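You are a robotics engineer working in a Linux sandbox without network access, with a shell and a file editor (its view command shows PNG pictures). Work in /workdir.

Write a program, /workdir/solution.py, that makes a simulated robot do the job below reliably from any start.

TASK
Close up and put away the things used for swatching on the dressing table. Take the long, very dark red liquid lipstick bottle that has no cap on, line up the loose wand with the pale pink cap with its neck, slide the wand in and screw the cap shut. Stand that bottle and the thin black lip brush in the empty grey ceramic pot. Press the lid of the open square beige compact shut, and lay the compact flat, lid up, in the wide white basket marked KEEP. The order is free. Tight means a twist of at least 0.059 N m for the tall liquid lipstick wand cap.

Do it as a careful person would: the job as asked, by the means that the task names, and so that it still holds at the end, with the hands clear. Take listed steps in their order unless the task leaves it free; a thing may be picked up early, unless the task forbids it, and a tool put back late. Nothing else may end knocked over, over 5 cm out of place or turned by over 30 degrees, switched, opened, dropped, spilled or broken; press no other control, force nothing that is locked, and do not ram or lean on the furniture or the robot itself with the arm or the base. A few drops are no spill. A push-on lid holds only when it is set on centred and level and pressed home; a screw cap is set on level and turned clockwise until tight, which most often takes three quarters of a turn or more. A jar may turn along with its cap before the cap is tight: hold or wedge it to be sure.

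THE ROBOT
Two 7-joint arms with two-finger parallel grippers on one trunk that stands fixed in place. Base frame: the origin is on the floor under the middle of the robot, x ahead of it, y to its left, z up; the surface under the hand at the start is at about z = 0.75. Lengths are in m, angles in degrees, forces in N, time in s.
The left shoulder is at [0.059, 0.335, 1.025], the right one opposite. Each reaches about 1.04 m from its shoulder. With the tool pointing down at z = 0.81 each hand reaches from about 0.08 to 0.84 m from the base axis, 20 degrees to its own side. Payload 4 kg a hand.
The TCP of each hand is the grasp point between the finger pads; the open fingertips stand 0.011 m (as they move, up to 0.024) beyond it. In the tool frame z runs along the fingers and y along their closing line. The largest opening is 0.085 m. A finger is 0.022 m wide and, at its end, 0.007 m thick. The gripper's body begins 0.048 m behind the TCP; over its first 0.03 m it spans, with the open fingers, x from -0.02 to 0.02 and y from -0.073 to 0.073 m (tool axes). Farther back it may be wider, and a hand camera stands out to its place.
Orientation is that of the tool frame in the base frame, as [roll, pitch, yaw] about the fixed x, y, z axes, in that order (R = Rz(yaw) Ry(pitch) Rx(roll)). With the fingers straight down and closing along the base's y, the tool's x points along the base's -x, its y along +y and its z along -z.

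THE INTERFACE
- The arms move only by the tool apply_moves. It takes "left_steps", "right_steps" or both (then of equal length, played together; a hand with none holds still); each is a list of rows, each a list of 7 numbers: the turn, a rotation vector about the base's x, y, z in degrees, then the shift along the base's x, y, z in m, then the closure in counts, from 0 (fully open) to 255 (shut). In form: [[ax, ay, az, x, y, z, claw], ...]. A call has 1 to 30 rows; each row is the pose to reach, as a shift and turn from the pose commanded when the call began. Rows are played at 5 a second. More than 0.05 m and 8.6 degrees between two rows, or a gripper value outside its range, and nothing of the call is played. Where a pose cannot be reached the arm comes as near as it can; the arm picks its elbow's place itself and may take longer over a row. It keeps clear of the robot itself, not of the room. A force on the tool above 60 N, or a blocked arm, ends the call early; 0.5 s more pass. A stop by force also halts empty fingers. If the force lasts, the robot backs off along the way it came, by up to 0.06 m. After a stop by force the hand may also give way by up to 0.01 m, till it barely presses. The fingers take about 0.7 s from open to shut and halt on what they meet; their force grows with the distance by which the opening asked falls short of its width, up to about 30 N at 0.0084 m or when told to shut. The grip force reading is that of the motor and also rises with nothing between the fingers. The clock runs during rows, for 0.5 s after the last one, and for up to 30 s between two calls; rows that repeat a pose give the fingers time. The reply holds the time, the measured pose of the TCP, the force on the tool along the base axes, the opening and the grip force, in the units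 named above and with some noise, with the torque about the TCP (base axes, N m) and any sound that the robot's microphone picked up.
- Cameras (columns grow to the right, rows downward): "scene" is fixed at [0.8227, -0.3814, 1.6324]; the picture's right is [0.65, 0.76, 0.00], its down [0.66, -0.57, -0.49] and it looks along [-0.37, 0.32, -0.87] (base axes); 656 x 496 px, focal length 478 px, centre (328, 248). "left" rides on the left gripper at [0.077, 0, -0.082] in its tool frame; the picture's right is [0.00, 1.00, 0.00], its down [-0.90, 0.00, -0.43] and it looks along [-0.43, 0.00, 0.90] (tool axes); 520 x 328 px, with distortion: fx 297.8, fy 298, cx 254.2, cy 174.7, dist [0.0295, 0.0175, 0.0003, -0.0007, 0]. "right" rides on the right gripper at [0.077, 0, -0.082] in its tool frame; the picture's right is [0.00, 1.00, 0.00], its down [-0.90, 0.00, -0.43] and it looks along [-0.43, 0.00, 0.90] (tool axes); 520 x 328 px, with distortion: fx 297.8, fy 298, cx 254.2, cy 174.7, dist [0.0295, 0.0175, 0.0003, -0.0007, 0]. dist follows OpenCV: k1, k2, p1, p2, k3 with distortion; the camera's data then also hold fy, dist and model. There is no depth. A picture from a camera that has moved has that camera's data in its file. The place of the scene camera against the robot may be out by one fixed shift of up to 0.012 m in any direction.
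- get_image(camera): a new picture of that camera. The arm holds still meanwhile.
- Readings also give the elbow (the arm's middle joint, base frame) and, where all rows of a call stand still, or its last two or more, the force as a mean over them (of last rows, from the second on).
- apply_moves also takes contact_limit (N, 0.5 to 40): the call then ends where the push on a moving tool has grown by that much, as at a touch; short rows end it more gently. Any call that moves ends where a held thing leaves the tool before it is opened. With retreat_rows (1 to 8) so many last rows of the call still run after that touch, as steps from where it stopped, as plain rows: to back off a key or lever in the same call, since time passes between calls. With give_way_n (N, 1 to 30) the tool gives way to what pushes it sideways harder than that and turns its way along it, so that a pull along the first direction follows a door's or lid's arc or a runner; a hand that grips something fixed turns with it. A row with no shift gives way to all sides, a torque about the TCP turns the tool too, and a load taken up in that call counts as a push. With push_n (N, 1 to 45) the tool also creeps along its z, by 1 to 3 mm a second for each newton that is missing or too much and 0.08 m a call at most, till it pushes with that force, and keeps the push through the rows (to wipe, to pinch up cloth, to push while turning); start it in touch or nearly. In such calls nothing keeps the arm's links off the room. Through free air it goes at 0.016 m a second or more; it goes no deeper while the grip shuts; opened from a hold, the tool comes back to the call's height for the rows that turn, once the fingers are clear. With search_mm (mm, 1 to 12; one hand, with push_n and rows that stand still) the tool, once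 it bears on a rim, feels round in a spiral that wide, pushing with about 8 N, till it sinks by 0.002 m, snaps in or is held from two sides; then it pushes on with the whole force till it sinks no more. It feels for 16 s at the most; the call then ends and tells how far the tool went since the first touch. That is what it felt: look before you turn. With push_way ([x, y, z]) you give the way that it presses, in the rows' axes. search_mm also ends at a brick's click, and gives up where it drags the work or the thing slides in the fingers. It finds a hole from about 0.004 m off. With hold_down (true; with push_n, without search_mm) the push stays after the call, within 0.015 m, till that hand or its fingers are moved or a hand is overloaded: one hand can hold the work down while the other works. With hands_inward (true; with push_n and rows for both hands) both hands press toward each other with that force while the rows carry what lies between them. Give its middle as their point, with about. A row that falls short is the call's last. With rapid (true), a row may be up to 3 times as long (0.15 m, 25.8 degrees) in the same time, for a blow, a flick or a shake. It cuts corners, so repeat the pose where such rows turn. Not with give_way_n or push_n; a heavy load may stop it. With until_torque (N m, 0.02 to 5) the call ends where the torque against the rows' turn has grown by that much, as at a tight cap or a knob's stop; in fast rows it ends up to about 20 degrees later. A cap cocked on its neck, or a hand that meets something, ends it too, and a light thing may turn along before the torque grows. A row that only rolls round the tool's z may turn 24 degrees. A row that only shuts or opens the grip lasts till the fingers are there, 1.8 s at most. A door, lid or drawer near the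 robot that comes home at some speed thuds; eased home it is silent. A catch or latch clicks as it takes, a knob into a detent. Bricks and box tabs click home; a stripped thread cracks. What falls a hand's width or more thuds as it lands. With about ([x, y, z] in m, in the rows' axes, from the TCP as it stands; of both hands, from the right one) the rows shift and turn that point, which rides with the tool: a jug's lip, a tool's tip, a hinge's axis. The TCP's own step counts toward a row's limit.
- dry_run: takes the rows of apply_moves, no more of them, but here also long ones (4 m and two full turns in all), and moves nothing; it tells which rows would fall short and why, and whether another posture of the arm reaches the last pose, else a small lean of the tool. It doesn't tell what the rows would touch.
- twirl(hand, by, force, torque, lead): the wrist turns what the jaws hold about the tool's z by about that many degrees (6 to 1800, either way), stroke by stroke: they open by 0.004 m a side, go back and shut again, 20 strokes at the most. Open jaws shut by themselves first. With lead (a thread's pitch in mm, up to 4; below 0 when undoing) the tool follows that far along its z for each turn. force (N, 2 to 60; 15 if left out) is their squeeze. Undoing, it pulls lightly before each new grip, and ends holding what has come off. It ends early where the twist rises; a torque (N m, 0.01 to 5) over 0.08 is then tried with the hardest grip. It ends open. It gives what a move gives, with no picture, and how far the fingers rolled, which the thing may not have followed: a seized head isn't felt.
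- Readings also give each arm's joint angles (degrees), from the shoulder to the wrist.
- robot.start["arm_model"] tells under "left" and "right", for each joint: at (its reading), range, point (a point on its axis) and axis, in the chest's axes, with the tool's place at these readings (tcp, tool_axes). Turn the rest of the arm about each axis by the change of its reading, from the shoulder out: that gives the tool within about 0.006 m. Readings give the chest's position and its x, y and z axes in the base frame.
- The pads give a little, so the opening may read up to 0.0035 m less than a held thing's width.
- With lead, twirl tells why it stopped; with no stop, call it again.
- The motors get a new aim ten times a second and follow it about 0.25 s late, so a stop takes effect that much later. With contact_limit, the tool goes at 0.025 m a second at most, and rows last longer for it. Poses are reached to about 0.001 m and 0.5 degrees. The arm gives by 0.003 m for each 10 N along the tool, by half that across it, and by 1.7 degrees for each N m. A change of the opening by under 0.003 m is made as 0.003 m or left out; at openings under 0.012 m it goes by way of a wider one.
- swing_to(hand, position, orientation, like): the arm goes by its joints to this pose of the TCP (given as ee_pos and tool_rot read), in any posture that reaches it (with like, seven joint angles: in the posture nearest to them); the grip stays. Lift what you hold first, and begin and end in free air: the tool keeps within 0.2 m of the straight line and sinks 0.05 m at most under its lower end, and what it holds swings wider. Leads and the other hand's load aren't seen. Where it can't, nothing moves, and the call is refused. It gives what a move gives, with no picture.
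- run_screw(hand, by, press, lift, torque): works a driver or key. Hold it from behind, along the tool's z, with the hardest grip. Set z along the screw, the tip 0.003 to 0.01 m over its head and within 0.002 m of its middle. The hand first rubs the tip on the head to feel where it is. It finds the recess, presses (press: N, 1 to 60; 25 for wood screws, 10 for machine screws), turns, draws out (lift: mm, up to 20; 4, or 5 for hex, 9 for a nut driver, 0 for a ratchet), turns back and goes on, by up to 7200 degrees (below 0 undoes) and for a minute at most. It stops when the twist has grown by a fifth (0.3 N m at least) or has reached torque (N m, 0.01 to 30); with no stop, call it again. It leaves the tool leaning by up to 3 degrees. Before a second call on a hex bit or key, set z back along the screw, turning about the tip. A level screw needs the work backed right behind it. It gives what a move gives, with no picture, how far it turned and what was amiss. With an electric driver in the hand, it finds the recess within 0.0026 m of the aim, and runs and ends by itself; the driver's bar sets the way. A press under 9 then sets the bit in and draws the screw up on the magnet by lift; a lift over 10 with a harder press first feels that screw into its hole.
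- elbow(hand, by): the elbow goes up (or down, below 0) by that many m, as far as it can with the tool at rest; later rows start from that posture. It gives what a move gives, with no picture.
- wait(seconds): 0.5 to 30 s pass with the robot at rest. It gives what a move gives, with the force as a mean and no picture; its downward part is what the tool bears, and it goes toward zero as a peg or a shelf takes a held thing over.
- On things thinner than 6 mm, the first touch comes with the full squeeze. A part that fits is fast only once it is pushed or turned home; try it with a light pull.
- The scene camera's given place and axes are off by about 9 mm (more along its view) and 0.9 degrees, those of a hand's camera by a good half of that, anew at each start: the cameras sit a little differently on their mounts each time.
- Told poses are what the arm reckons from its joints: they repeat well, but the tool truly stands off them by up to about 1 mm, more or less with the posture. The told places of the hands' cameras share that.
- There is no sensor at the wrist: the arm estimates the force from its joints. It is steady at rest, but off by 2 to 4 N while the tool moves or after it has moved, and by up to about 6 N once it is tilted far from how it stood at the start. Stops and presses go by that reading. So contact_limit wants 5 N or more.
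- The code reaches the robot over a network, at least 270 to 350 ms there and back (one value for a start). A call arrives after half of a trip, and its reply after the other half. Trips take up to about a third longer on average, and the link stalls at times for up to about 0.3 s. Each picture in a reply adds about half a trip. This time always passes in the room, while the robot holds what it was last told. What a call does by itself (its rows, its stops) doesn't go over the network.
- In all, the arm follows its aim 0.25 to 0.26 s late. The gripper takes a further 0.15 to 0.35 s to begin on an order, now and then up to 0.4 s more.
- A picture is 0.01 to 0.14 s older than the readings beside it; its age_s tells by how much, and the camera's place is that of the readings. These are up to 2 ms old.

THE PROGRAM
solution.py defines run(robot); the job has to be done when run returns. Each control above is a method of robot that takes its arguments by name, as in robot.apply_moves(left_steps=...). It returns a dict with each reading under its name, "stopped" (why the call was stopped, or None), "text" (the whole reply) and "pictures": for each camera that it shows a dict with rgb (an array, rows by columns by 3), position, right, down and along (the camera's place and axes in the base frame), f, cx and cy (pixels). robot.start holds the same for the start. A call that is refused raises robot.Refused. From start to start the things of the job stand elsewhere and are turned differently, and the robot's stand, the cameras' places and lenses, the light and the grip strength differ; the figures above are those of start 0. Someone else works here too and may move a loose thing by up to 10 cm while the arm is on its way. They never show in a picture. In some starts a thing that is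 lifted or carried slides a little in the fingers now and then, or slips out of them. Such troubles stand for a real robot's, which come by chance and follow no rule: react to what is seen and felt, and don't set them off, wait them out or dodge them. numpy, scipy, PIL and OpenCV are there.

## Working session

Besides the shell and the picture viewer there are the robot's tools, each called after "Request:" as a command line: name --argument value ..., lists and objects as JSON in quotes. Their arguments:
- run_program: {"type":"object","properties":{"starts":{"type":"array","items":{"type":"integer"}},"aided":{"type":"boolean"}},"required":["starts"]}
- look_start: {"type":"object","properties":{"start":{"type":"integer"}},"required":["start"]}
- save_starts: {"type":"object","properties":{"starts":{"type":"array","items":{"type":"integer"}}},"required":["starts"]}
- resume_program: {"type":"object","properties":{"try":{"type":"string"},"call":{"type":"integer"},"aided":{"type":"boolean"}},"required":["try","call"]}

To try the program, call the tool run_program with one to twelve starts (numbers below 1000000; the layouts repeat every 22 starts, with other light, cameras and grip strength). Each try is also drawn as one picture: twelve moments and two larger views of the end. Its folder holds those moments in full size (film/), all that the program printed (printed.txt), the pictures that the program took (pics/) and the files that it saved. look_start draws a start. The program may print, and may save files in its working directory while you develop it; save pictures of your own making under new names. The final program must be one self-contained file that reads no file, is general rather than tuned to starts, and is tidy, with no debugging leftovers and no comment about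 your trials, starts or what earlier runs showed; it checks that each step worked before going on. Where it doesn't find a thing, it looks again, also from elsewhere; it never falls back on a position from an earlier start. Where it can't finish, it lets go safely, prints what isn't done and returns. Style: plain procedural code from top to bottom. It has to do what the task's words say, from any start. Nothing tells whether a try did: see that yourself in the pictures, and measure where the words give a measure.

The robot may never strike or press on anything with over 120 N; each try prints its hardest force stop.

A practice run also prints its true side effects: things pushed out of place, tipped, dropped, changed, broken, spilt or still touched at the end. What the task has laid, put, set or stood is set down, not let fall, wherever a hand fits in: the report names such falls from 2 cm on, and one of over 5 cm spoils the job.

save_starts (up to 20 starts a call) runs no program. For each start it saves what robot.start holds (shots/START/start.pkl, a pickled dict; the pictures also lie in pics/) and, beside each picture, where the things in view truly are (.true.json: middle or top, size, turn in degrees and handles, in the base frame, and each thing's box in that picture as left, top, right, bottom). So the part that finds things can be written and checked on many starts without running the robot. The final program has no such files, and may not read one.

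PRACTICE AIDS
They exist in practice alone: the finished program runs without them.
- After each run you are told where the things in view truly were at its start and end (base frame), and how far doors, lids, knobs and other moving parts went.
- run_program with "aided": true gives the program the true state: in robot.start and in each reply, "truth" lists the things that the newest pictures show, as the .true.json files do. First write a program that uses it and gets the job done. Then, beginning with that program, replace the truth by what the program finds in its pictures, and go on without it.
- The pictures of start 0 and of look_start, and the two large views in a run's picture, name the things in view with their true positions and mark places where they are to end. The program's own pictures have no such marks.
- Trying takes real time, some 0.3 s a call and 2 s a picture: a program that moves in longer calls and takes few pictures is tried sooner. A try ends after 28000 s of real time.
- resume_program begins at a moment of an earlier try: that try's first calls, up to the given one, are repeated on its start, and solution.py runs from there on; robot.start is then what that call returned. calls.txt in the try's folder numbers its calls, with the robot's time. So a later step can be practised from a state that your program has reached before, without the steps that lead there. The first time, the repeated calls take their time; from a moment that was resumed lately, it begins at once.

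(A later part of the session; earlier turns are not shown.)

View /workdir/runs/035_start210/film.png

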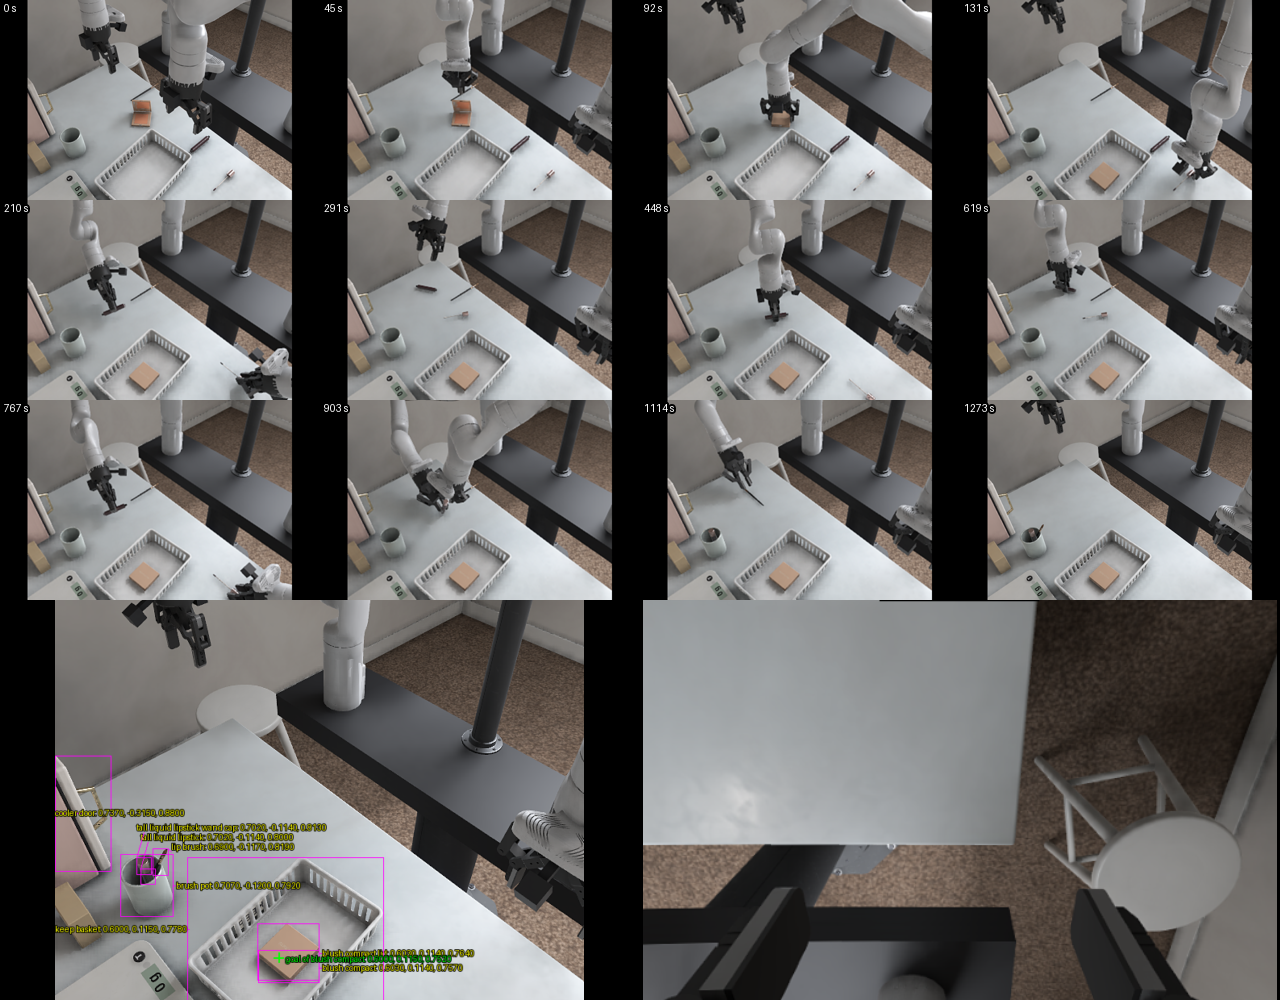

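```bash
cd /workdir; sed -n 1,520p solution.py
```

```text
"""Close the compact and the liquid lipstick, and put them and the lip brush away.

Things are found by fitting small colour models to the pictures of the hand cameras. A place is a point
and a direction; a pose is the TCP's position p and the tool's axes. Each step checks its own result and
is tried again, from a new look, if a thing has moved or slipped.
"""
import itertools

import cv2
import numpy as np
from scipy.ndimage import map_coordinates
from scipy.spatial.transform import Rotation

AHEAD, LEFT, UP = np.eye(3)
SIDE, OTHER = {"left": 1, "right": -1}, {"left": "right", "right": "left"}
TABLE = 0.75
WIDEST = 0.085
UPPER_ARM, FOREARM, WRIST_TO_TCP = 0.421, 0.314, 0.31
REST_POSTURE = [0, 10, 0, 104, 0, 65, 5]

COMPACT_HALF, COMPACT_BASE, COMPACT_SHUT, LID_OPEN = 0.034, 0.009, 0.015, 80
BASKET_HALF, BASKET_HEIGHT = (0.128, 0.088), 0.056
POT_RADIUS, POT_BORE, POT_HEIGHT, POT_FLOOR = 0.033, 0.029, 0.085, 0.004
LENGTH = {"bottle": 0.092, "wand": 0.094, "capped bottle": 0.106, "brush": 0.148}
RADIUS = {"bottle": 0.0085, "wand": 0.0085, "capped bottle": 0.0085, "brush": 0.0035}
WAND_DEPTH = 0.077      # of the wand's tip in the bottle when the cap sits on the thread
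THREAD_PITCH = 2.0      # mm
SNUG, TIGHT = 0.075, 0.12   # N m

# How a rod is taken: the distance from its first end, which way the tool's x runs along it, the fingers' lean.
BODY_GRIP, WAND_GRIP = (0.045, 1, 0), (0.010, 1, 40)
POT_GRIPS = {"capped bottle": (0.098, -1, 40), "brush": (0.104, -1, 40)}
UPRIGHT_GRIPS = {"capped bottle": POT_GRIPS["capped bottle"], "compact": (0.015, -1, 40)}
CARRY_POINTS = {"bottle": (0.045, 0.015, 0.07), "capped bottle": (0.045, 0.015, 0.095),
                "wand": (0.012,), "brush": (0.078, 0.04, 0.115)}

HOVER = 0.06    # height of the last look before the fingers go down
OVER_POT = {"capped bottle": 0.102, "brush": 0.122}    # foot heights that clear the rim, and the lipstick in the pot
ROOM = 0.015    # kept between the hand or its load and other things
TOUCH = 5       # N
UNSEEN, LIKELY, SURE = 0.5, 0.72, 0.83     # fits of a model to a picture

readings = {}   # the robot's newest readings
openings = {}   # hand -> the opening that its fingers are told to keep
mounts = {}     # hand -> true less told place of its camera, in the tool frame
places = {}     # thing on the table -> (point, direction) as last seen
missing = {}    # thing that was looked for in vain -> where it was expected
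holds = {}      # hand -> (thing, its point, its direction) in the tool frame
takes = []      # the poses at which a hand has set out to take something
facts = {}      # the table's front edge, and how far the job has come


# ---------------------------------------------------------------- geometry

def unit(v):
    v = np.asarray(v, float)
    return v / np.maximum(np.linalg.norm(v, axis=-1, keepdims=True), 1e-12)


def heading(azimuth, elevation=0.0):
    a, e = np.radians([azimuth, elevation])
    return np.array([np.cos(e) * np.cos(a), np.cos(e) * np.sin(a), np.sin(e)])


def azimuth_of(v):
    return np.degrees(np.arctan2(v[1], v[0]))


def angle_between(a, b):
    return np.degrees(np.arccos(np.clip(unit(a) @ unit(b), -1, 1)))


def turn(axis, degrees):
    return cv2.Rodrigues(unit(axis) * np.radians(degrees))[0]


def frame(z, x):
    """Axes with this z, and with x as near as may be to the given one."""
    z = unit(z)
    x = unit(x - z * np.dot(x, z))
    return np.column_stack([x, np.cross(z, x), z])


def rectangle(half_x, half_y, z, count=20):
    t = np.linspace(-1, 1, count)
    sides = [(t, t * 0 + s) for s in (-1, 1)] + [(t * 0 + s, t) for s in (-1, 1)]
    return np.vstack([np.column_stack([x * half_x, y * half_y, t * 0 + z]) for x, y in sides])


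def circle(radius, z, count=36):
    a = np.linspace(0, 2 * np.pi, count, endpoint=False)
    return np.column_stack([radius * np.cos(a), radius * np.sin(a), a * 0 + z])


def open_lid(points):
    """From the compact's lid lying shut to the lid standing open."""
    hinge = np.array([-COMPACT_HALF, 0, COMPACT_BASE])
    return hinge + (points - hinge) @ turn(-LEFT, LID_OPEN).T


def middle(name, place):
    return place[0] + place[1] * LENGTH.get(name, 0) / 2


def placed(points, place):
    """Points of a thing on the table, from its own axes into the base frame."""
    return place[0] + points @ frame(UP, place[1]).T


# ---------------------------------------------------------------- arms and grippers

def note(reply):
    readings.update(reply)
    return reply


def pose(hand):
    """The TCP's position and the tool's axes, as last read."""
    axes = Rotation.from_euler("xyz", readings[hand + "_tool_rot"], degrees=True).as_matrix()
    return np.array(readings[hand + "_ee_pos"], float), axes


def shoulder(hand):
    return np.array(readings["chest position"]) + [0.059, 0.335 * SIDE[hand], 0]


def fingertip(opening):
    """How far the fingertips stand beyond the TCP."""
    return np.interp(opening, [0, 0.018, 0.035, 0.05, 0.065, WIDEST], [0.024, 0.0243, 0.0232, 0.0212, 0.018, 0.011])


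def lean_and_yaw(hand, p, axes):
    """The tool's lean from straight down, its yaw, and the yaw at the middle of the wrist's range."""
    lean = unit(np.cross(-UP, axes[:, 2])) * np.radians(angle_between(-UP, axes[:, 2]))
    yaw = azimuth_of(cv2.Rodrigues(-lean)[0] @ axes[:, 0])
    neutral = azimuth_of(p - 0.15 * axes[:, 2] - shoulder(hand)) - 25 * SIDE[hand]
    return lean, neutral + (yaw - neutral + 180) % 360 - 180, neutral


def strain(hand, p, axes):
    """How awkward a pose is: near 0 at ease, 1 at the end of a joint's range or far over on the other arm's side."""
    arm = p - WRIST_TO_TCP * axes[:, 2] - shoulder(hand)
    span = np.linalg.norm(arm)
    droop = np.arccos(np.clip((span ** 2 + FOREARM ** 2 - UPPER_ARM ** 2) / (2 * span * FOREARM), -1, 1))
    forearm = heading(azimuth_of(arm), np.degrees(np.arcsin(arm[2] / span) - droop))
    _, yaw, neutral = lean_and_yaw(hand, p, axes)
    return max(abs(span - 0.48) / 0.24, abs(yaw - neutral) / 165, angle_between(forearm, axes[:, 2]) / 115,
               -SIDE[hand] * p[1] / 0.3) ** 8


def hand_boxes(opening):
    """The hand as boxes (low corner, high corner) in the tool frame, for y >= 0."""
    y, tip = opening / 2, fingertip(opening)
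    return np.array([
        [[-0.011, y, tip - 0.04], [0.011, y + 0.008, tip]],
        [[-0.011, y, tip - 0.04], [0.011, y + 0.014, tip - 0.012]],
        [[-0.016, y, -0.06], [0.016, y + 0.027, tip - 0.04]],
        [[-0.02, 0, -0.08], [0.02, 0.063 + 0.25 * y, -0.048]],
        [[-0.075, 0, -0.14], [0.1, 0.045, -0.065]]])


def outline(name, place):
    """Points on a thing that the hand has to keep off."""
    if name == "basket":
        points = np.vstack([rectangle(*np.subtract(BASKET_HALF, 0.15 * d), BASKET_HEIGHT - d) for d in (0, 0.02, 0.04)])
    elif name == "pot":
        points = np.vstack([circle(POT_RADIUS, z, 16) for z in np.arange(POT_HEIGHT, 0, -0.02)])
    elif name in LENGTH:
        points = rectangle(LENGTH[name] / 2, RADIUS[name], 0.003, 10) + AHEAD * LENGTH[name] / 2
    else:
        points = rectangle(COMPACT_HALF, COMPACT_HALF, COMPACT_SHUT, 7)
        if name == "open compact":
            points = np.vstack([points, open_lid(points)])
    return placed(points, place)


def obstacles(but=None):
    return np.vstack([[9 * AHEAD]] + [outline(name, place) for name, place in places.items() if name != but])


def clearance(points, boxes):
    """The least distance of these points from boxes that are mirrored in y; below 0 inside them."""
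    points = np.column_stack([points[:, 0], abs(points[:, 1]), points[:, 2]])
    beyond = np.maximum(boxes[:, None, 0] - points, points - boxes[:, None, 1])
    return (np.linalg.norm(np.maximum(beyond, 0), axis=2) + np.minimum(beyond.max(axis=2), 0)).min()


def crowding(p, axes, opening, points):
    """How near the hand comes to these points: 0 with room to spare, 1 at a touch, more inside."""
    return max(0.0, 1 - clearance((points - p) @ axes, hand_boxes(opening)) / ROOM) ** 2


def effort(hand, p, axes, opening, points):
    """The cost of coming down to a pose: under 1 it is within reach and clear of the points."""
    return max(strain(hand, p, axes), strain(hand, p + 0.1 * UP, axes)) + crowding(p, axes, opening, points)


def course(hand, start, goal, step):
    """Poses from start to goal that keep the wrist's roll in range, and a held thing's foot on a straight line."""
    (lean0, yaw0, _), (lean1, yaw1, _) = lean_and_yaw(hand, *start), lean_and_yaw(hand, *goal)
    if abs(yaw1 - yaw0) > 340:
        yaw1 -= np.copysign(360, yaw1 - yaw0)
    turning = np.degrees(np.linalg.norm(lean1 - lean0)) + abs(yaw1 - yaw0)
    count = int(np.ceil(max(1, np.linalg.norm(goal[0] - start[0]) / step, turning / 8)))
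    foot, poses = holds[hand][1] if hand in holds else np.zeros(3), []
    for t in np.arange(1, count + 1) / count:
        axes = cv2.Rodrigues(lean0 + (lean1 - lean0) * t)[0] @ frame(-UP, heading(yaw0 + (yaw1 - yaw0) * t))
        poses.append(((1 - t) * (start[0] + start[1] @ foot) + t * (goal[0] + goal[1] @ foot) - axes @ foot, axes))
    return poses


def headroom(hand, *stops):
    """How far a way through these poses has to be raised for the hand and its load to clear what is on the table."""
    name, origin, way = holds[hand]
    half, radius = RADIUS.get(name, COMPACT_HALF), RADIUS.get(name, 0)
    load = np.array([[[-half, 0, -radius], [LENGTH.get(name, 0) + half, half, radius]]])
    poses, points = [each for leg in zip(stops, stops[1:]) for each in course(hand, *leg, ROOM)], obstacles()
    for lift in np.arange(ROOM + (BASKET_HEIGHT if name == "compact" else 0), 0.12, 0.006):
        local = np.vstack([(points - p - lift * UP) @ axes for p, axes in poses])
        if min(clearance(local, hand_boxes(2 * half)),
               clearance((local - origin) @ frame(np.cross(way, LEFT), way), load)) > ROOM:
            break
    return lift


def closure(hand):
    return int(np.clip(round(255 * (1 - openings[hand] / WIDEST)), 0, 255))


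def move(robot, hand, p, axes=None, step=0.04, **options):
    """Move straight to a pose; False if something stopped the hand on the way."""
    start = pose(hand)
    step = min(step, 0.015) if hand in holds else step
    poses = course(hand, start, (p, start[1] if axes is None else axes), step)
    while poses:
        part, poses = poses[:22], poses[22:]
        rows = [[*Rotation.from_matrix(a @ start[1].T).as_rotvec(degrees=True).tolist(),
                 *(q - start[0]).tolist(), closure(hand)] for q, a in part]
        reply = note(robot.apply_moves(**{hand + "_steps": rows}, **options))
        if reply["stopped"] or np.linalg.norm(pose(hand)[0] - part[-1][0]) > 0.01:
            return False
        start = part[-1]
    return True


def shift(robot, hand, by, **options):
    return move(robot, hand, pose(hand)[0] + by, **options)


def rise(robot, hand, level):
    return pose(hand)[0][2] > level - 0.003 or shift(robot, hand, UP * (level - pose(hand)[0][2]), step=0.025)


def travel(robot, hand, p, axes, level=TABLE + 0.13):
    """Go to a pose by way of a level above the things on the table."""
    over = np.array([p[0], p[1], max(p[2], level)])
    return rise(robot, hand, level) and move(robot, hand, over, axes) and (p[2] >= level or move(robot, hand, p, axes))


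def carry(robot, hand, p, axes):
    """Bring the held thing above a pose at which it would touch the table: low, and round things if there is room."""
    start, goal = pose(hand), (p, axes)
    routes = [[goal]]
    for yaw, lane in itertools.product((0, -30, 30), (0.14, 0.115, 0.095, 0.08, 0.065)):
        corners = [(np.r_[min(q[0], facts["edge"] + lane), q[1:]], turn(UP, yaw) @ a) for q, a in (start, goal)]
        routes.append(corners + [goal])
    route = min(routes, key=lambda stops: (
        headroom(hand, start, *stops) + 0.2 * max(strain(hand, *stop) for stop in stops)))
    lift = headroom(hand, start, *route)
    return all(move(robot, hand, q + lift * UP, a) for q, a in (start, *route))


def feel(robot, hand, p, axes, way=-UP):
    """Go this way to where a touch is due, slowly at the last; how far short of there the hand stopped."""
    for ahead, step in ((-0.009, 0.005), (0.008, 0.002)):
        for _ in range(2):
            arrived = move(robot, hand, p + ahead * way, axes, step, contact_limit=TOUCH)
            short = (p - pose(hand)[0]) @ way
            if short < 0.003 or not all(map(still_held, holds)):
                return short
            if arrived:
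                break
        else:
            break
    return short


def still_held(hand):
    """Whether the fingers are as far apart as the thing that they should hold is wide."""
    width = 2 * RADIUS.get(holds[hand][0], COMPACT_HALF)
    return width - 0.004 < readings[hand + "_grip_width"] < width + 0.003


def set_fingers(robot, hand, opening):
    openings[hand] = opening
    note(robot.apply_moves(**{hand + "_steps": [[0, 0, 0, 0, 0, 0, closure(hand)]]}))


def tilted(along, tilt):
    """Tool axes with x toward a level direction and the fingers leaning that way."""
    return frame(heading(azimuth_of(along), tilt - 90), along)


def table_grip(point, along, tilt, width):
    """The pose at which the pads, this far apart, lie on both sides of a point and just touch the table."""
    axes = tilted(along, tilt)
    sin, cos = axes[2, 0], -axes[2, 2]
    height = fingertip(width) * cos + 0.011 * abs(sin)
    p = point - along * (fingertip(width) * sin - np.clip(0.03 * sin, -0.007, 0.007))
    return np.array([p[0], p[1], TABLE + height]), axes


def rest_pose(hand):
    return np.array([0.42, 0.38 * SIDE[hand], TABLE + 0.25]), tilted(AHEAD, 0)


def unwind(robot, hand):
    """Swing to the rest pose, with the elbow up and the wrist in the middle of its range."""
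    p, axes = rest_pose(hand)
    try:
        note(robot.swing_to(hand=hand, position=p.tolist(), like=REST_POSTURE,
                            orientation=Rotation.from_matrix(axes).as_euler("xyz", degrees=True).tolist()))
    except robot.Refused:
        travel(robot, hand, p, axes)


def park(robot, hand):
    """Bring an empty hand to rest, out of the other one's way."""
    if hand not in holds and np.linalg.norm(pose(hand)[0] - rest_pose(hand)[0]) > 0.02:
        arrived = travel(robot, hand, *rest_pose(hand))
        twisted = abs(np.subtract(readings[hand + "_joint angles"], REST_POSTURE)).max() > 35
        if pose(hand)[0][2] > TABLE + 0.12 and (twisted or not arrived):
            unwind(robot, hand)


def make_room(robot, hand):
    park(robot, OTHER[hand])


# ---------------------------------------------------------------- hand cameras

def project(view, points):
    """Pixel (column, row) of each point."""
    c = (points - view["position"]) @ view["axes"]
    depth = np.maximum(c[..., 2], 0.005)
    x, y = c[..., 0] / depth, c[..., 1] / depth
    k1, k2, p1, p2, k3 = view.get("dist", np.zeros(5))
    r2 = np.minimum(x * x + y * y, 2.0)
    gain = 1 + r2 * (k1 + r2 * (k2 + r2 * k3)) + 2 * p1 * np.clip(y, -2, 2) + 2 * p2 * np.clip(x, -2, 2)
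    return np.stack([view["cx"] + view["f"] * (x * gain + p2 * r2),
                     view["cy"] + view.get("fy", view["f"]) * (y * gain + p1 * r2)], axis=-1)


def sample(image, pixels):
    """The image's values at these pixels; nan outside it."""
    return map_coordinates(image, [pixels[..., 1], pixels[..., 0]], order=1, cval=np.nan)


def in_tool_frame(hand, picture):
    p, axes = pose(hand)
    return dict(picture, position=(picture["position"] - p) @ axes,
                axes=axes.T @ np.column_stack([picture["right"], picture["down"], picture["along"]]))


def pad_edges(opening):
    """Points on the inner outline of both finger pads, and the outline's direction there."""
    tip, corner = fingertip(opening), np.radians([15, 30, 45, 60, 75])
    x = np.r_[np.full(10, -0.011), np.linspace(-0.006, 0.006, 10), -0.007 - 0.004 * np.sin(corner)]
    z = np.r_[np.linspace(-0.02, -0.005, 10), np.zeros(10), -0.004 + 0.004 * np.cos(corner)] + tip
    slope = np.r_[np.full(10, np.pi / 2), np.zeros(10), corner]
    points = np.column_stack([x, x * 0 + opening / 2, z])
    ways = np.column_stack([np.cos(slope), x * 0, np.sin(slope)])
    return np.vstack([points, points * [1, -1, 1]]), np.vstack([ways, -ways])


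def find_mount(shots):
    """How far a camera sits off its told place, from its own fingers in (tool frame view, opening) pairs."""
    greys = [cv2.GaussianBlur(view["rgb"].mean(axis=2), (0, 0), 1) for view, _ in shots]

    def contrast(millimetres, reach):
        total = 0
        for (view, opening), grey in zip(shots, greys):
            points, ways = pad_edges(opening)
            points = points - millimetres[..., None, :] / 1000
            at = project(view, points)
            normal = unit(project(view, points + 1e-4 * ways) - at)[..., ::-1] * [1, -1]
            total += np.nan_to_num(sample(grey, at + reach * normal) - sample(grey, at - reach * normal)).mean(axis=-1)
        return total

    grid = np.array(list(itertools.product(np.arange(-13.5, 14, 1.5), repeat=3)))
    best = grid[np.argmax(contrast(grid, 3))]
    for reach in (2, 1):
        best = climb(lambda offsets: contrast(offsets, reach), best, np.full(3, 0.5))
    return best / 1000


def climb(score, start, steps, halvings=4):
    """Pattern search for the peak of a score that takes many parameter sets at once."""
    around = np.array(list(itertools.product((0, -1, 1), repeat=len(start))))
    for _ in range(60):
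        trials = start + around * steps
        scores = score(trials)
        start = trials[np.argmax(scores)]
        if np.argmax(scores) == 0:
            steps, halvings = np.divide(steps, 2), halvings - 1
            if halvings == 0:
                break
    return start


def box_mask(view, boxes):
    """Where these boxes, each given by its corners, lie in the picture."""
    mask = np.zeros(view["rgb"].shape[:2], np.uint8)
    for corners in boxes:
        if ((corners - view["position"]) @ view["axes"][:, 2]).mean() > 0.02:
            cv2.fillConvexPoly(mask, cv2.convexHull(np.round(project(view, corners)).astype(np.int32)), 1)
    return cv2.dilate(mask, np.ones((5, 5), np.uint8)) > 0


def finger_corners(hand):
    p, axes = pose(hand)
    boxes = hand_boxes(readings[hand + "_grip_width"])[:4]
    boxes[3, 0, 1] = boxes[0, 0, 1]
    return [p + (np.array(list(itertools.product(*box.T))) * [1, side, 1]) @ axes.T
            for box in boxes for side in (1, -1)]


def ramp(values, zero, one):
    return np.clip((values - zero) / (one - zero), 0, 1)


def table_grid(first_x, last_x, half_y, z, step):
    return np.array(np.meshgrid(np.arange(first_x, last_x, step), np.arange(-half_y, half_y, step), z)).T[0]


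def table_colour(view, rgb):
    pixels = project(view, table_grid(facts["edge"], 0.7, 0.42, TABLE, 0.008)).reshape(-1, 2).astype(int)
    pixels = pixels[((pixels >= 0) & (pixels < rgb.shape[1::-1])).all(axis=1)]
    colours = rgb[pixels[:, 1], pixels[:, 0]] if len(pixels) > 50 else rgb.reshape(-1, 3)
    grey = colours.mean(axis=1)
    return np.median(colours[grey >= 0.7 * np.percentile(grey, 90)], axis=0) + 1e-3


def disc(radius):
    return cv2.getStructuringElement(cv2.MORPH_ELLIPSE, (2 * radius + 1,) * 2)


def colour_maps(view):
    """How well each pixel fits each colour, from 0 to 1, with the table top taken as white."""
    rgb = cv2.GaussianBlur(view["rgb"].astype(np.float32), (0, 0), 0.6)
    local = (rgb + 8) / (cv2.medianBlur(np.ascontiguousarray(view["rgb"]), 31) + np.float32(8))
    rgb /= table_colour(view, rgb)
    soft = cv2.GaussianBlur(rgb, (0, 0), 1.0)
    grey = rgb.mean(axis=2)
    warm = (soft[..., 0] - soft[..., 1:].mean(axis=2)) / (soft.mean(axis=2) + 0.2)
    ridge = grey / (cv2.GaussianBlur(grey, (0, 0), 4) + 1e-3) - 1
    glint = ramp(cv2.morphologyEx(grey, cv2.MORPH_TOPHAT, disc(4)), 0.04, 0.12)
    glare = ramp(cv2.morphologyEx(grey, cv2.MORPH_TOPHAT, np.ones((45, 45))), 0.12, 0.25) * ramp(grey, 1.05, 1.2)
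    matt, darkest = cv2.morphologyEx(grey, cv2.MORPH_OPEN, disc(3)), cv2.erode(grey, disc(8))
    ink = ramp(matt - darkest, 0.22, 0.12) * ramp(darkest, 0.62, 0.45) * ramp(warm, 0.15, 0.09)
    light, tinted, orange = ramp(grey, 0.4, 0.62), ramp(warm, 0.035, 0.1), ramp(warm, 0.3, 0.39)
    wine = tinted * ramp(grey, 0.7, 0.45) * (1 - orange)
    metal = tinted * ramp(grey, 0.3, 0.48) * (1 - orange)
    metal = np.maximum(metal, np.maximum(glint, glare) * cv2.dilate(metal, disc(4)))
    shiny = 1 - (1 - tinted) * (1 - glare)
    case = ramp(warm, 0.08, 0.17) * np.maximum(ramp(grey, 0.35, 0.55), ramp(warm, 0.19, 0.23))
    cream = ramp(cv2.GaussianBlur(local[..., 0] - local[..., 2], (0, 0), 0.8), 0.015, 0.045)
    stem = np.maximum(cream, ramp(local.mean(axis=2), 0.75, 0.6))
    return {
        "any": np.ones_like(grey), "light": light, "dark": 1 - light, "dusky": ramp(grey, 0.8, 0.5),
        "neutral": 1 - tinted, "plain": light * (1 - tinted), "black": (1 - light) * ramp(warm, 0.15, 0.09),
        "wine": np.maximum(wine, glint * cv2.dilate(wine, disc(4))),
        "metal": metal, "shiny": shiny, "dull": 1 - shiny,
        "ink": ink, "not ink": (1 - ink) * ramp(grey, 0.25, 0.45), "stem": stem, "bare": 1 - stem,
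        "case": case, "not case": 1 - case, "beige": case * (1 - orange), "orange": orange,
        "brown": ramp(warm, 0.16, 0.26),
        "rim": ramp(ridge, 0.01, 0.12) * light * (1 - tinted), "even": ramp(ridge, 0.08, 0.0)}


def make_view(hand, picture):
    """A picture with its camera's true place and its colour maps, blank where the hand's own fingers show."""
    view = dict(picture, position=picture["position"] + pose(hand)[1] @ mounts[hand],
                axes=np.column_stack([picture["right"], picture["down"], picture["along"]]))
    hidden = box_mask(view, finger_corners(hand))
    hidden[:2] = True
    view["colours"] = {name: np.where(hidden, np.nan, fit) for name, fit in colour_maps(view).items()}
    return view


# ---------------------------------------------------------------- what the things look like
# A model is a list of parts (weight, colour inside, colour outside, points, outward normals, depth).
# Flat things have x, y, z from the middle of their foot. Rods have x from their first end, y across
# the line of sight, z toward the camera, and a fourth number for how far a round end face bulges.

def flanks(weight, inside, outside, first, last, radius, last_radius=None):
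    along = np.linspace(first, last, 8)
    radii = np.linspace(radius, last_radius or radius, 8)
    points = np.array([[s, side * r, 0, 0] for s, r in zip(along, radii) for side in (-1, 1)])
    return weight, inside, outside, points, np.sign(points) * [0, 1, 0, 0], 0.7 * radii.min()


def end_face(weight, inside, outside, at, way, radius):
    points = np.array([[at, k * radius, 0, way * radius * np.sqrt(1 - k * k)] for k in (-0.5, -0.2, 0.2, 0.5)])
    return weight, inside, outside, points, np.array([way, 0, 0, 0]), 0.004


def seam(weight, inside, outside, at, radius):
    points = np.array([[at, k * radius, radius * np.sqrt(1 - k * k), 0] for k in (-0.4, 0, 0.4)])
    return weight, inside, outside, points, np.array([1, 0, 0, 0]), 0.004


def patch(weight, colour, points):
    return weight, colour, "any", np.array(points, float), 0, 0


def stripe(weight, colour, first, last, offsets=(0,)):
    return patch(weight, colour, [[s, y, 0, 0] for s in np.linspace(first, last, 8) for y in offsets])


def square_edge(weight, inside, outside, half, z, half_depth=None):
```

```bash
cd /workdir; sed -n 520,960p solution.py
```

```text
def square_edge(weight, inside, outside, half, z, half_depth=None):
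    square = rectangle(1, 1, 0, 7).reshape(4, 7, 3)[:, 1:-1].reshape(-1, 3)
    return weight, inside, outside, square * [half_depth or half, half, 0] + z * UP, np.trunc(square), 0.008


def models():
    neck = [flanks(2, "black", "light", 0.0865, 0.091, 0.0042), end_face(1, "black", "light", 0.092, 1, 0.004)]
    stem = [flanks(2, "stem", "bare", 0.084, 0.091, 0.002), flanks(2, "stem", "bare", 0.06, 0.08, 0.0015),
            end_face(1, "stem", "bare", 0.094, 1, 0.001)]
    butt = end_face(1, "dusky", "light", 0.001, -1, 0.002)
    rim = rectangle(*np.subtract(BASKET_HALF, 0.0043), BASKET_HEIGHT, 14).reshape(4, 14, 3)[:, 1:-1]
    _, _, _, edge, out, depth = square_edge(0, "", "", COMPACT_HALF, COMPACT_BASE)
    edge, out = edge[out[:, 0] >= 0], out[out[:, 0] >= 0]
    return {
        "bottle": [flanks(3, "wine", "neutral", 0.01, 0.078, 0.007), end_face(1, "wine", "neutral", 0.006, -1, 0.006),
                   *neck, stripe(2, "dark", 0.083, 0.09), stripe(1, "neutral", 0.097, 0.105)],
        "capped bottle": [flanks(3, "wine", "neutral", 0.01, 0.076, 0.007),
                          flanks(3, "metal", "neutral", 0.088, 0.105, 0.0085),
                          end_face(1, "metal", "neutral", 0.108, 1, 0.0085), stripe(1, "neutral", -0.018, -0.01)],
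        "upright capped bottle": [patch(1, "shiny", circle(0.004, 0.106, 8)),
                                  (2, "shiny", "dull", circle(0.0085, 0.106, 16), circle(1, 0, 16), 0.004)],
        "held bottle": neck + [flanks(2, "dark", "light", 0.062, 0.08, 0.0078)],
        "held wand": stem,
        "foot of capped bottle": [flanks(2, "dark", "light", 0.009, 0.06, 0.0074),
                                  end_face(2, "dark", "light", 0.001, -1, 0.005)],
        "foot of brush": [flanks(2, "ink", "not ink", 0.006, 0.055, 0.0021, 0.0033), butt],
        "top of capped bottle": [flanks(3, "shiny", "dull", 0.088, 0.105, 0.0085),
                                 end_face(2, "shiny", "dull", 0.108, 1, 0.0085)],
        "top of brush": [stripe(1, "black", 0.07, 0.095), stripe(1, "shiny", 0.11, 0.13),
                         stripe(1, "brown", 0.134, 0.142), stripe(1, "neutral", 0.11, 0.14, [-0.0075]),
                         stripe(1, "neutral", 0.11, 0.14, [0.0075])],
        "wand": [flanks(4, "metal", "neutral", 0.002, 0.021, 0.0085), flanks(2, "stem", "bare", 0.032, 0.058, 0.0015),
                 *stem, end_face(1, "metal", "neutral", 0, -1, 0.0085),
                 stripe(2, "plain", 0.04, 0.096, (-0.007, 0.007))],
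        "brush": [flanks(2, "ink", "not ink", 0.06, 0.1, 0.0027, 0.0025),
                  flanks(2, "ink", "not ink", 0.006, 0.055, 0.0017, 0.0026), butt,
                  seam(1, "black", "metal", 0.105, 0.003), stripe(1, "metal", 0.11, 0.125),
                  stripe(1, "light", 0, 0.09, (-0.009, 0.009))],
        "compact": [patch(2, "beige", rectangle(0.014, 0.014, COMPACT_SHUT, 3)),
                    square_edge(4, "beige", "not case", COMPACT_HALF, COMPACT_SHUT - 0.003)],
        "upright compact": [patch(2, "case", rectangle(0.004, 0.028, 2 * COMPACT_HALF, 5)),
                            square_edge(1, "case", "not case", COMPACT_HALF, 2 * COMPACT_HALF, COMPACT_SHUT / 2)],
        "open compact": [patch(2, "case", rectangle(0.02, 0.02, COMPACT_BASE, 3)),
                         patch(1, "orange", rectangle(0.016, 0.016, COMPACT_BASE, 3)),
                         square_edge(1, "orange", "beige", 0.024, COMPACT_BASE),
                         (2, "case", "not case", edge, out, depth),
                         patch(3, "case", open_lid(edge - 0.002 * out + 0.003 * UP))],
        "pot": [patch(1, "dusky", circle(0.012, POT_HEIGHT, 8)),
                patch(3, "rim", circle(POT_BORE + 0.002, POT_HEIGHT)),
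                patch(1, "even", circle(POT_BORE - 0.003, POT_HEIGHT))],
        "basket": [patch(1, "rim", side) for side in rim]}


MODELS = models()


def match(view, name, origins, ways, margin, colours=None, prune=False):
    """How well a thing fits the picture (0 to 1) at each origin and direction, probed margin from its outline."""
    colours = colours or view["colours"]
    rod = MODELS[name][0][3].shape[1] == 4
    sides = unit(np.cross(view["position"] - origins if rod else UP, ways))
    axes = np.stack([ways, sides, np.cross(ways, sides)], axis=1)
    camera = np.einsum("nij,nj->ni", axes, view["position"] - origins)
    whole = sum(part[0] for part in MODELS[name])
    scores, live = np.ones(len(origins)), np.arange(len(origins))

    def probe(colour, points):
        world = origins[live, None] + points[:, :3] @ axes[live]
        if rod:
            bulge = points[:, 3] * np.minimum(abs(points[:, 0] - camera[live, :1]) / camera[live, 2:], 3)
            world += bulge[..., None] * ways[live, None]
        return sample(colours[colour], project(view, world))

    for index, (weight, inside, outside, points, normals, depth) in enumerate(MODELS[name]):
        fits = probe(inside, points - normals * min(margin, depth))
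        if outside != "any":
            fits *= probe(outside, points + normals * margin)
        if rod:     # Its ends may stick out over the table's edge, where the floor's colours tell nothing.
            fits[origins[live, :1] + points[:, 0] * ways[live, :1] < facts["edge"]] = 0.85 if index else 0.3
        scores[live] *= (0.03 + 0.97 * np.nan_to_num(fits, nan=UNSEEN).mean(axis=1)) ** (weight / whole)
        if prune:
            live = live[np.argsort(-scores[live])]
            keep = max(500, len(live) // (3 if index else 1))
            scores[live[keep:]], live = 0, live[:keep]
    return scores


def widened(view, name, pixels):
    """The colour maps of a model, spread out so that a rough guess fits as well."""
    blur = pixels / 2 or 1.3
    used = {colour for part in MODELS[name] for colour in part[1:3]}
    return {colour: cv2.GaussianBlur(cv2.dilate(np.nan_to_num(view["colours"][colour]), disc(pixels)), (0, 0), blur)
            * view["colours"]["any"] for colour in used}


def table_poses(name, trials):
    """Origins and directions for rows of (x, y, yaw), where x and y place the middle of the model's first part."""
    anchor = MODELS[name][0][3].mean(axis=0)
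    ways = np.column_stack([np.cos(trials[:, 2]), np.sin(trials[:, 2]), np.zeros(len(trials))])
    points = np.column_stack([trials[:, :2], np.full(len(trials), TABLE + RADIUS.get(name, 0))])
    return points - anchor[0] * ways - anchor[1] * np.cross(UP, ways), ways


def fit_near(view, name, place):
    """The best fit of a thing on the table close to this place: (score, place)."""
    pixel = (view["position"][2] - TABLE) / view["f"]
    spread = widened(view, name, int(0.0015 / pixel) + 1)
    best = np.r_[placed(MODELS[name][0][3].mean(axis=0)[:3], place)[:2], np.radians(azimuth_of(place[1]))]
    best = climb(lambda t: match(view, name, *table_poses(name, t), 0.003, spread), best, [0.003, 0.003, 0.05], 2)
    best = climb(lambda t: match(view, name, *table_poses(name, t), 1.5 * pixel), best, [0.001, 0.001, 0.015], 3)
    origins, ways = table_poses(name, best[None])
    return match(view, name, origins, ways, 0.003)[0], (origins[0], ways[0])


def find_on_table(view, name):
    """The best fit of a thing anywhere on the table: (score, place)."""
    pixel = (view["position"][2] - TABLE) / view["f"]
    _, colour, _, points, _, _ = MODELS[name][0]
    spots = table_grid(facts["edge"] - 0.02, facts["edge"] + 0.46, 0.5,
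                       TABLE + RADIUS.get(name, 0) + points[0, 2], 0.005).reshape(-1, 3)
    spots = spots[sample(widened(view, name, int(0.0015 / pixel) + 1)[colour], project(view, spots)) > 0.5]
    if not len(spots):
        return 0.0, None
    yaws = np.radians([0.0] if name in ("pot", "upright capped bottle") else np.arange(0, 360, 6))
    trials = np.column_stack([np.repeat(spots[:, :2], len(yaws), axis=0), np.tile(yaws, len(spots))])
    origins, ways = table_poses(name, trials)
    scores = match(view, name, origins, ways, 0.004, widened(view, name, int(0.005 / pixel) + 1), prune=True)
    fits = []
    for _ in range(8):
        best = np.argmax(scores)
        scores[(np.hypot(*(trials - trials[best])[:, :2].T) < 0.02) & (ways @ ways[best] > 0.9)] = 0
        fits.append(fit_near(view, name, (origins[best], ways[best])))
    return max(fits, key=lambda fit: fit[0])


def find_in_pot(view, name):
    """The best fit of a rod that stands or leans in the pot: the score, and its top from the pot's middle."""
    room = POT_BORE - RADIUS[name]
    feet = np.vstack([circle(room, POT_FLOOR, 24), circle(room / 2, POT_FLOOR, 12), [POT_FLOOR * UP]])
    mouth = table_grid(-room - 0.004, room + 0.004, room + 0.004, POT_HEIGHT, 0.0015).reshape(-1, 3)
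    mouth = mouth[np.hypot(mouth[:, 0], mouth[:, 1]) < room + 0.004]
    ways, feet = unit(mouth - feet[:, None]).reshape(-1, 3), np.repeat(feet, len(mouth), axis=0)
    scores = match(view, "top of " + name, places["pot"][0] + feet, ways, 0.003)
    return scores.max(), (feet + LENGTH[name] * ways)[np.argmax(scores)]


def lid_up(view, place):
    """Whether the shut compact shows the pale lettering that runs across the middle of its lid."""
    def band(x, way):
        points = placed(table_grid(x - 0.0025, x + 0.003, 0.017, COMPACT_SHUT, 0.0005), (place[0], way))
        return sample(view["rgb"][..., 1:].mean(axis=2), project(view, points)).mean()

    return any(band(0, way) > 1.016 * (band(-0.008, way) + band(0.008, way)) / 2
               for way in (place[1], np.cross(UP, place[1])))


def find_edge(views):
    """Where the table top begins, ahead of the robot."""
    grid = table_grid(0.2, 0.6, 0.35, TABLE, 0.003)
    plain = np.hstack([sample(view["colours"]["plain"], project(view, grid)) for view in views])
    share = np.nansum(plain, axis=1) / (np.isfinite(plain).sum(axis=1) + 10)
    return grid[np.argmin(np.cumsum(share - 0.4)), 0, 0]


def fit_hold(hand, views, model):
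    """Measure how a rod sits in the hand: the fit, and how far its free end is from where it was taken to be."""
    name, origin, way = holds[hand]
    p, axes = pose(hand)
    grip = (0.016 * UP - origin) @ way
    across = np.cross(way, LEFT)

    def local(trials, camera=0):
        slide, sink, pitch, side, skew, discord = trials.T[:, :, None]
        ways = unit(way * np.cos(pitch) + across * np.sin(pitch) + LEFT * skew)
        return origin + grip * way + sink * across + side * LEFT + (slide + camera * discord - grip) * ways, ways

    def fit(trials, margin, maps=(None, None)):
        fits = []
        for view, colours, camera in zip(views, maps, (1, -1) if len(views) == 2 else (0,)):
            origins, ways = local(trials, camera)
            fits.append(match(view, model, p + origins @ axes.T, ways @ axes.T, margin, colours))
        return np.prod(fits, axis=0) ** (1 / len(views))

    def merit(trials, margin, maps):
        squares = (trials / [0.008, 0.002, 0.12, 0.002, 0.03, 0.002]) ** 2
        doubt = np.sqrt(1 + squares[:, :3]).sum(axis=1) + squares[:, 3:].sum(axis=1) / 2
        return fit(trials, margin, maps) - 0.06 * doubt / len(views) ** 2

    rough, fine = ([widened(view, model, pixels) for view in views] for pixels in (4, 0))
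    trials = np.array(list(itertools.product(np.arange(-0.03, 0.031, 0.003), (-0.003, 0, 0.003),
                                             np.arange(-0.9, 0.91, 0.03), (-0.002, 0, 0.002), [0], [0])))
    steps, peaks = np.array([0.001, 0.001, 0.015, 0.001, 0.015, 0.001]), []
    for best in (np.zeros(6), trials[np.argmax(merit(trials, 0.002, rough))]):
        best = climb(lambda t: merit(t, 0.002, rough), best, 2 * steps, 2)
        best = climb(lambda t: merit(t, 0.002, fine), best, steps, 2)
        peaks.append(climb(lambda t: merit(t, 0.001, fine), best, steps / 2, 3))
    best = peaks[np.argmax(merit(np.array(peaks), 0.001, fine))][None]
    holds[hand] = (name, *(row[0] for row in local(best)))
    end = LENGTH[name] if way[0] > 0 else 0
    return fit(best, 0.002)[0], np.linalg.norm(holds[hand][1] + end * holds[hand][2] - origin - end * way)


# ---------------------------------------------------------------- looking

def photograph(robot, hand):
    return robot.get_image(camera=hand)["pictures"][hand]


def look(robot, hand):
    return make_view(hand, photograph(robot, hand))


def overhead(x, y, height):
    """The pose at which the hand's camera looks straight down on this spot."""
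    axes = tilted(AHEAD, 25)
    return np.array([x, y, TABLE + height]) - axes @ [0.077, 0, -0.082], axes


def look_down(robot, point, height, hand=None):
    """A view from above a point, with the camera kept off the tall things at the back."""
    goal = overhead(np.clip(point[0], facts["edge"] + 0.04, facts["edge"] + 0.32), point[1], height)
    hand = hand or min(SIDE, key=lambda h: strain(h, *goal) + np.linalg.norm(pose(h)[0] - goal[0]))
    make_room(robot, hand)
    openings[hand] = WIDEST
    travel(robot, hand, *goal)
    return look(robot, hand)


def survey(robot):
    """Measure the cameras' mounts and the table's edge, and take a first look for everything."""
    views = []
    first = {hand: in_tool_frame(hand, robot.start["pictures"][hand]) for hand in SIDE}
    for hand in SIDE:
        unwind(robot, hand)
    for hand in SIDE:
        make_room(robot, hand)
        move(robot, hand, *overhead(0.68, 0.17 * SIDE[hand] - 0.04, 0.45))
        picture, opening = photograph(robot, hand), readings[hand + "_grip_width"]
        mounts[hand] = find_mount([(first[hand], opening), (in_tool_frame(hand, picture), opening)])
        views.append(make_view(hand, picture))
        move(robot, hand, *overhead(0.44, 0.15 * SIDE[hand], 0.4))
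        views.append(look(robot, hand))
    facts["edge"] = find_edge(views[1::2])
    for name in ("basket", "pot", "open compact", "bottle", "wand", "brush"):
        score, place = max((find_on_table(view, name) for view in views), key=lambda fit: fit[0])
        if score > LIKELY:
            places[name] = place


def best_of(view, names):
    return max(((*find_on_table(view, name), name) for name in names), key=lambda fit: fit[0])


def confirm(robot, names, point):
    """Look from straight above for one of these things at about this point; its name, or None."""
    for _ in range(3):
        view = look_down(robot, point, {"basket": 0.42, "pot": 0.33}.get(names[0], 0.28))
        score, place, name = best_of(view, names)
        if score < LIKELY:
            return None
        centred = np.linalg.norm((middle(name, place) - point)[:2]) < 0.03
        if centred and (score > SURE or name in ("basket", "pot")):
            places[name] = place
            return name
        if centred:
            return None
        point = middle(name, place)
    return None


def locate(robot, *names):
    """Find one of these things, where it was last seen or else anywhere on the table; its name, or None."""
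    missing.update({name: middle(name, places.pop(name)) for name in names if name in places})
    last = [missing[name] for name in names if name in missing]
    found = last and confirm(robot, names, last[0])
    spots = [np.array([facts["edge"] + x, y, TABLE]) for x in (0.08, 0.28) for y in (0, -0.25, 0.25)]
    for spot in sorted(spots, key=lambda spot: np.linalg.norm(spot - last[0]) if last else 0):
        if found:
            break
        score, place, name = best_of(look_down(robot, spot, 0.4), names)
        found = score > LIKELY and confirm(robot, names, middle(name, place))
    for name in names if found else ():
        missing.pop(name, None)
    return found or None


def still_there(view, name):
    """A last view from close by sharpens a thing's place, or tells that it has gone."""
    score, place = fit_near(view, name, places[name])
    there = score > 0.55 and np.linalg.norm(place[0] - places[name][0]) < 0.012
    if there:
        places[name] = place
    return there


# ---------------------------------------------------------------- taking and laying down

def opening_for(name):
    return 2 * RADIUS.get(name, COMPACT_HALF) + 0.015


def closing_room(name):
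    """How far the fingertips keep off the table, since they reach farther as they shut."""
    return fingertip(opening_for(name) - 0.015) - fingertip(opening_for(name)) + 0.0012


def grip_pose(name, place, grip):
    at, way, tilt = grip
    return table_grip(place[0] + at * place[1], way * place[1], tilt, opening_for(name))


def grip_effort(hand, name, place, grip, points):
    """The cost of taking a thing so; it grows with each earlier try of the same grip at the same place."""
    p, axes = grip_pose(name, place, grip)
    repeats = sum(np.linalg.norm(p - q) < 0.02 and np.trace(axes.T @ other) > 2.98 for q, other in takes)
    return effort(hand, p, axes, opening_for(name), points) + 0.15 * repeats ** 2


def held(hand, at=0.0):
    """A point on the held thing's axis and the direction of that axis, in the base frame."""
    p, axes = pose(hand)
    _, origin, way = holds[hand]
    return p + axes @ (origin + at * way), axes @ way


def holding(hand, at, point, way, toward_hand=UP):
    """The pose that brings this point of the held thing to that place and direction."""
    _, origin, own_way = holds[hand]
    axes = frame(way, toward_hand) @ frame(own_way, -UP).T
    return point - axes @ (origin + at * own_way), axes


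def out_from_rim(name, place):
    """The level shift that brings a thing beside the basket out from under its flared rim."""
    if "basket" in places:
        axes = frame(UP, places["basket"][1])[:, :2]
        local = (outline(name, place) - places["basket"][0]) @ axes
        depths = np.add(BASKET_HALF, 0.008) - abs(local)
        depth = depths[(depths > 0).all(axis=1)].max(axis=0, initial=0)
        if depth.min() < 0.024:
            return (axes * depth * np.sign(local.mean(axis=0)))[:, np.argmin(depth)]
    return np.zeros(3)


def take(robot, hand, name, grip):
    """Pick a thing up from the table, which the fingertips feel for first."""
    make_room(robot, hand)
    openings[hand] = opening_for(name)
    p, axes = grip_pose(name, places[name], grip)
    takes.append((p, axes))
    if not travel(robot, hand, p + HOVER * UP, axes) or not still_there(look(robot, hand), name):
        return False
    p, axes = grip_pose(name, places[name], grip)
    if not move(robot, hand, p + 0.03 * UP, axes, contact_limit=2 * TOUCH) or feel(robot, hand, p, axes) > 0.004:
        return False
    move(robot, hand, np.array([p[0], p[1], pose(hand)[0][2] + closing_room(name)]), axes)
    set_fingers(robot, hand, 0)
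    p, axes = pose(hand)
    point, way = places.pop(name)
    holds[hand] = (name, (point - p) @ axes * [1, 0, 1], unit(way @ axes * [1, 0, 1]))
    if not still_held(hand):
        release(robot, hand)
        return False
    away = out_from_rim(name, (point, way))
    return not away.any() or shift(robot, hand, away + 0.003 * UP, step=0.005)


def upright_pose(name, place, side):
    """The origin of a thing that stands on its end, and the pose that takes it from this side."""
    origin = place[0] + (COMPACT_HALF * UP - COMPACT_SHUT / 2 * side if name == "compact" else 0)
    lying = (TABLE + RADIUS.get(name, 0)) * UP
    p, axes = grip_pose(name, (lying, AHEAD), UPRIGHT_GRIPS[name])
    return origin, origin + frame(side, UP) @ (p - lying + closing_room(name) * UP), frame(side, UP) @ axes


def take_upright(robot, name):
    """If a missing thing has landed on its end, take it from the side, so that it can be laid down flat."""
    if not confirm(robot, ["upright " + name], missing[name]):
        return
    place = places.pop("upright " + name)
    points, opening = obstacles(), opening_for(name)
    sides = [turn(UP, yaw) @ place[1] for yaw in range(0, 360, 180 if name == "compact" else 20)]
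    hand, side = min(itertools.product(SIDE, sides), key=lambda option: (
        effort(option[0], *upright_pose(name, place, option[1])[1:], opening, points) + 0.1 * option[1][0]))
    origin, p, axes = upright_pose(name, place, side)
    make_room(robot, hand)
    openings[hand] = opening
    if travel(robot, hand, p + HOVER * UP, axes) and move(robot, hand, p, axes, step=0.005, contact_limit=2 * TOUCH):
        set_fingers(robot, hand, 0)
        holds[hand] = (name, (origin - p) @ axes, UP @ axes)
        shift(robot, hand, 0.02 * UP)


def release(robot, hand):
    """Open the fingers, and expect the thing on the table below."""
    point, way = held(hand)
    name = holds.pop(hand)[0]
    places[name] = (np.array([point[0], point[1], TABLE + RADIUS.get(name, 0)]), heading(azimuth_of(way)))
    set_fingers(robot, hand, min(WIDEST, max(opening_for(name) - 0.004, readings[hand + "_grip_width"] + 0.008)))


def lay(robot, hand, place):
    """Carry the held thing to a place, and let go once it rests there."""
    p, axes = holding(hand, 0, *place)
    if not carry(robot, hand, p, axes) or feel(robot, hand, p, axes) > 0.015 or not still_held(hand):
        return False
    shift(robot, hand, 0.001 * UP)
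    release(robot, hand)
    return shift(robot, hand, HOVER * UP, step=0.02)


def free_place(name, cost):
    """The place on the table that costs least, with room around the thing and well away from the edge."""
    points, options = obstacles(name), []
    for x, y, yaw in itertools.product((0.085, 0.11, 0.135, 0.16), np.arange(-0.3, 0.31, 0.05), range(0, 360, 30)):
        centre = np.array([facts["edge"] + x, y, TABLE + RADIUS.get(name, 0)])
        place = (centre - heading(yaw) * LENGTH.get(name, 0) / 2, heading(yaw))
        gap = np.linalg.norm(points[:, None, :2] - outline(name, place)[::3, :2], axis=2).min()
        if gap > ROOM:
            options.append((cost(place, points) + 10 * max(0, 0.05 - gap) + 4 * abs(x - 0.15), place))
    return min(options, key=lambda option: option[0])[1]


def carry_effort(name, start, goal):
    return np.linalg.norm((middle(name, goal) - middle(name, start))[:2]) + angle_between(goal[1], start[1]) / 1000


def lay_aside(robot, hand, next_effort=lambda place, points: 0):
    """Lay the held thing on a free spot, if need be one that suits the next step."""
    name, start = holds[hand][0], held(hand)
    return lay(robot, hand, free_place(name, lambda place, points: (
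        effort(hand, *holding(hand, 0, *place), opening_for(name), points)
        + next_effort(place, points) + carry_effort(name, start, place))))


def lay_ready(robot, name, hand, grip, least_y=-1.0):
    """Find a rod and, if this hand could not take it so as it lies, lay it where it can."""
    def next_effort(place, points):
        return grip_effort(hand, name, place, grip, points) + 20 * max(0, least_y - middle(name, place)[1])

    def moving_effort(option):
```

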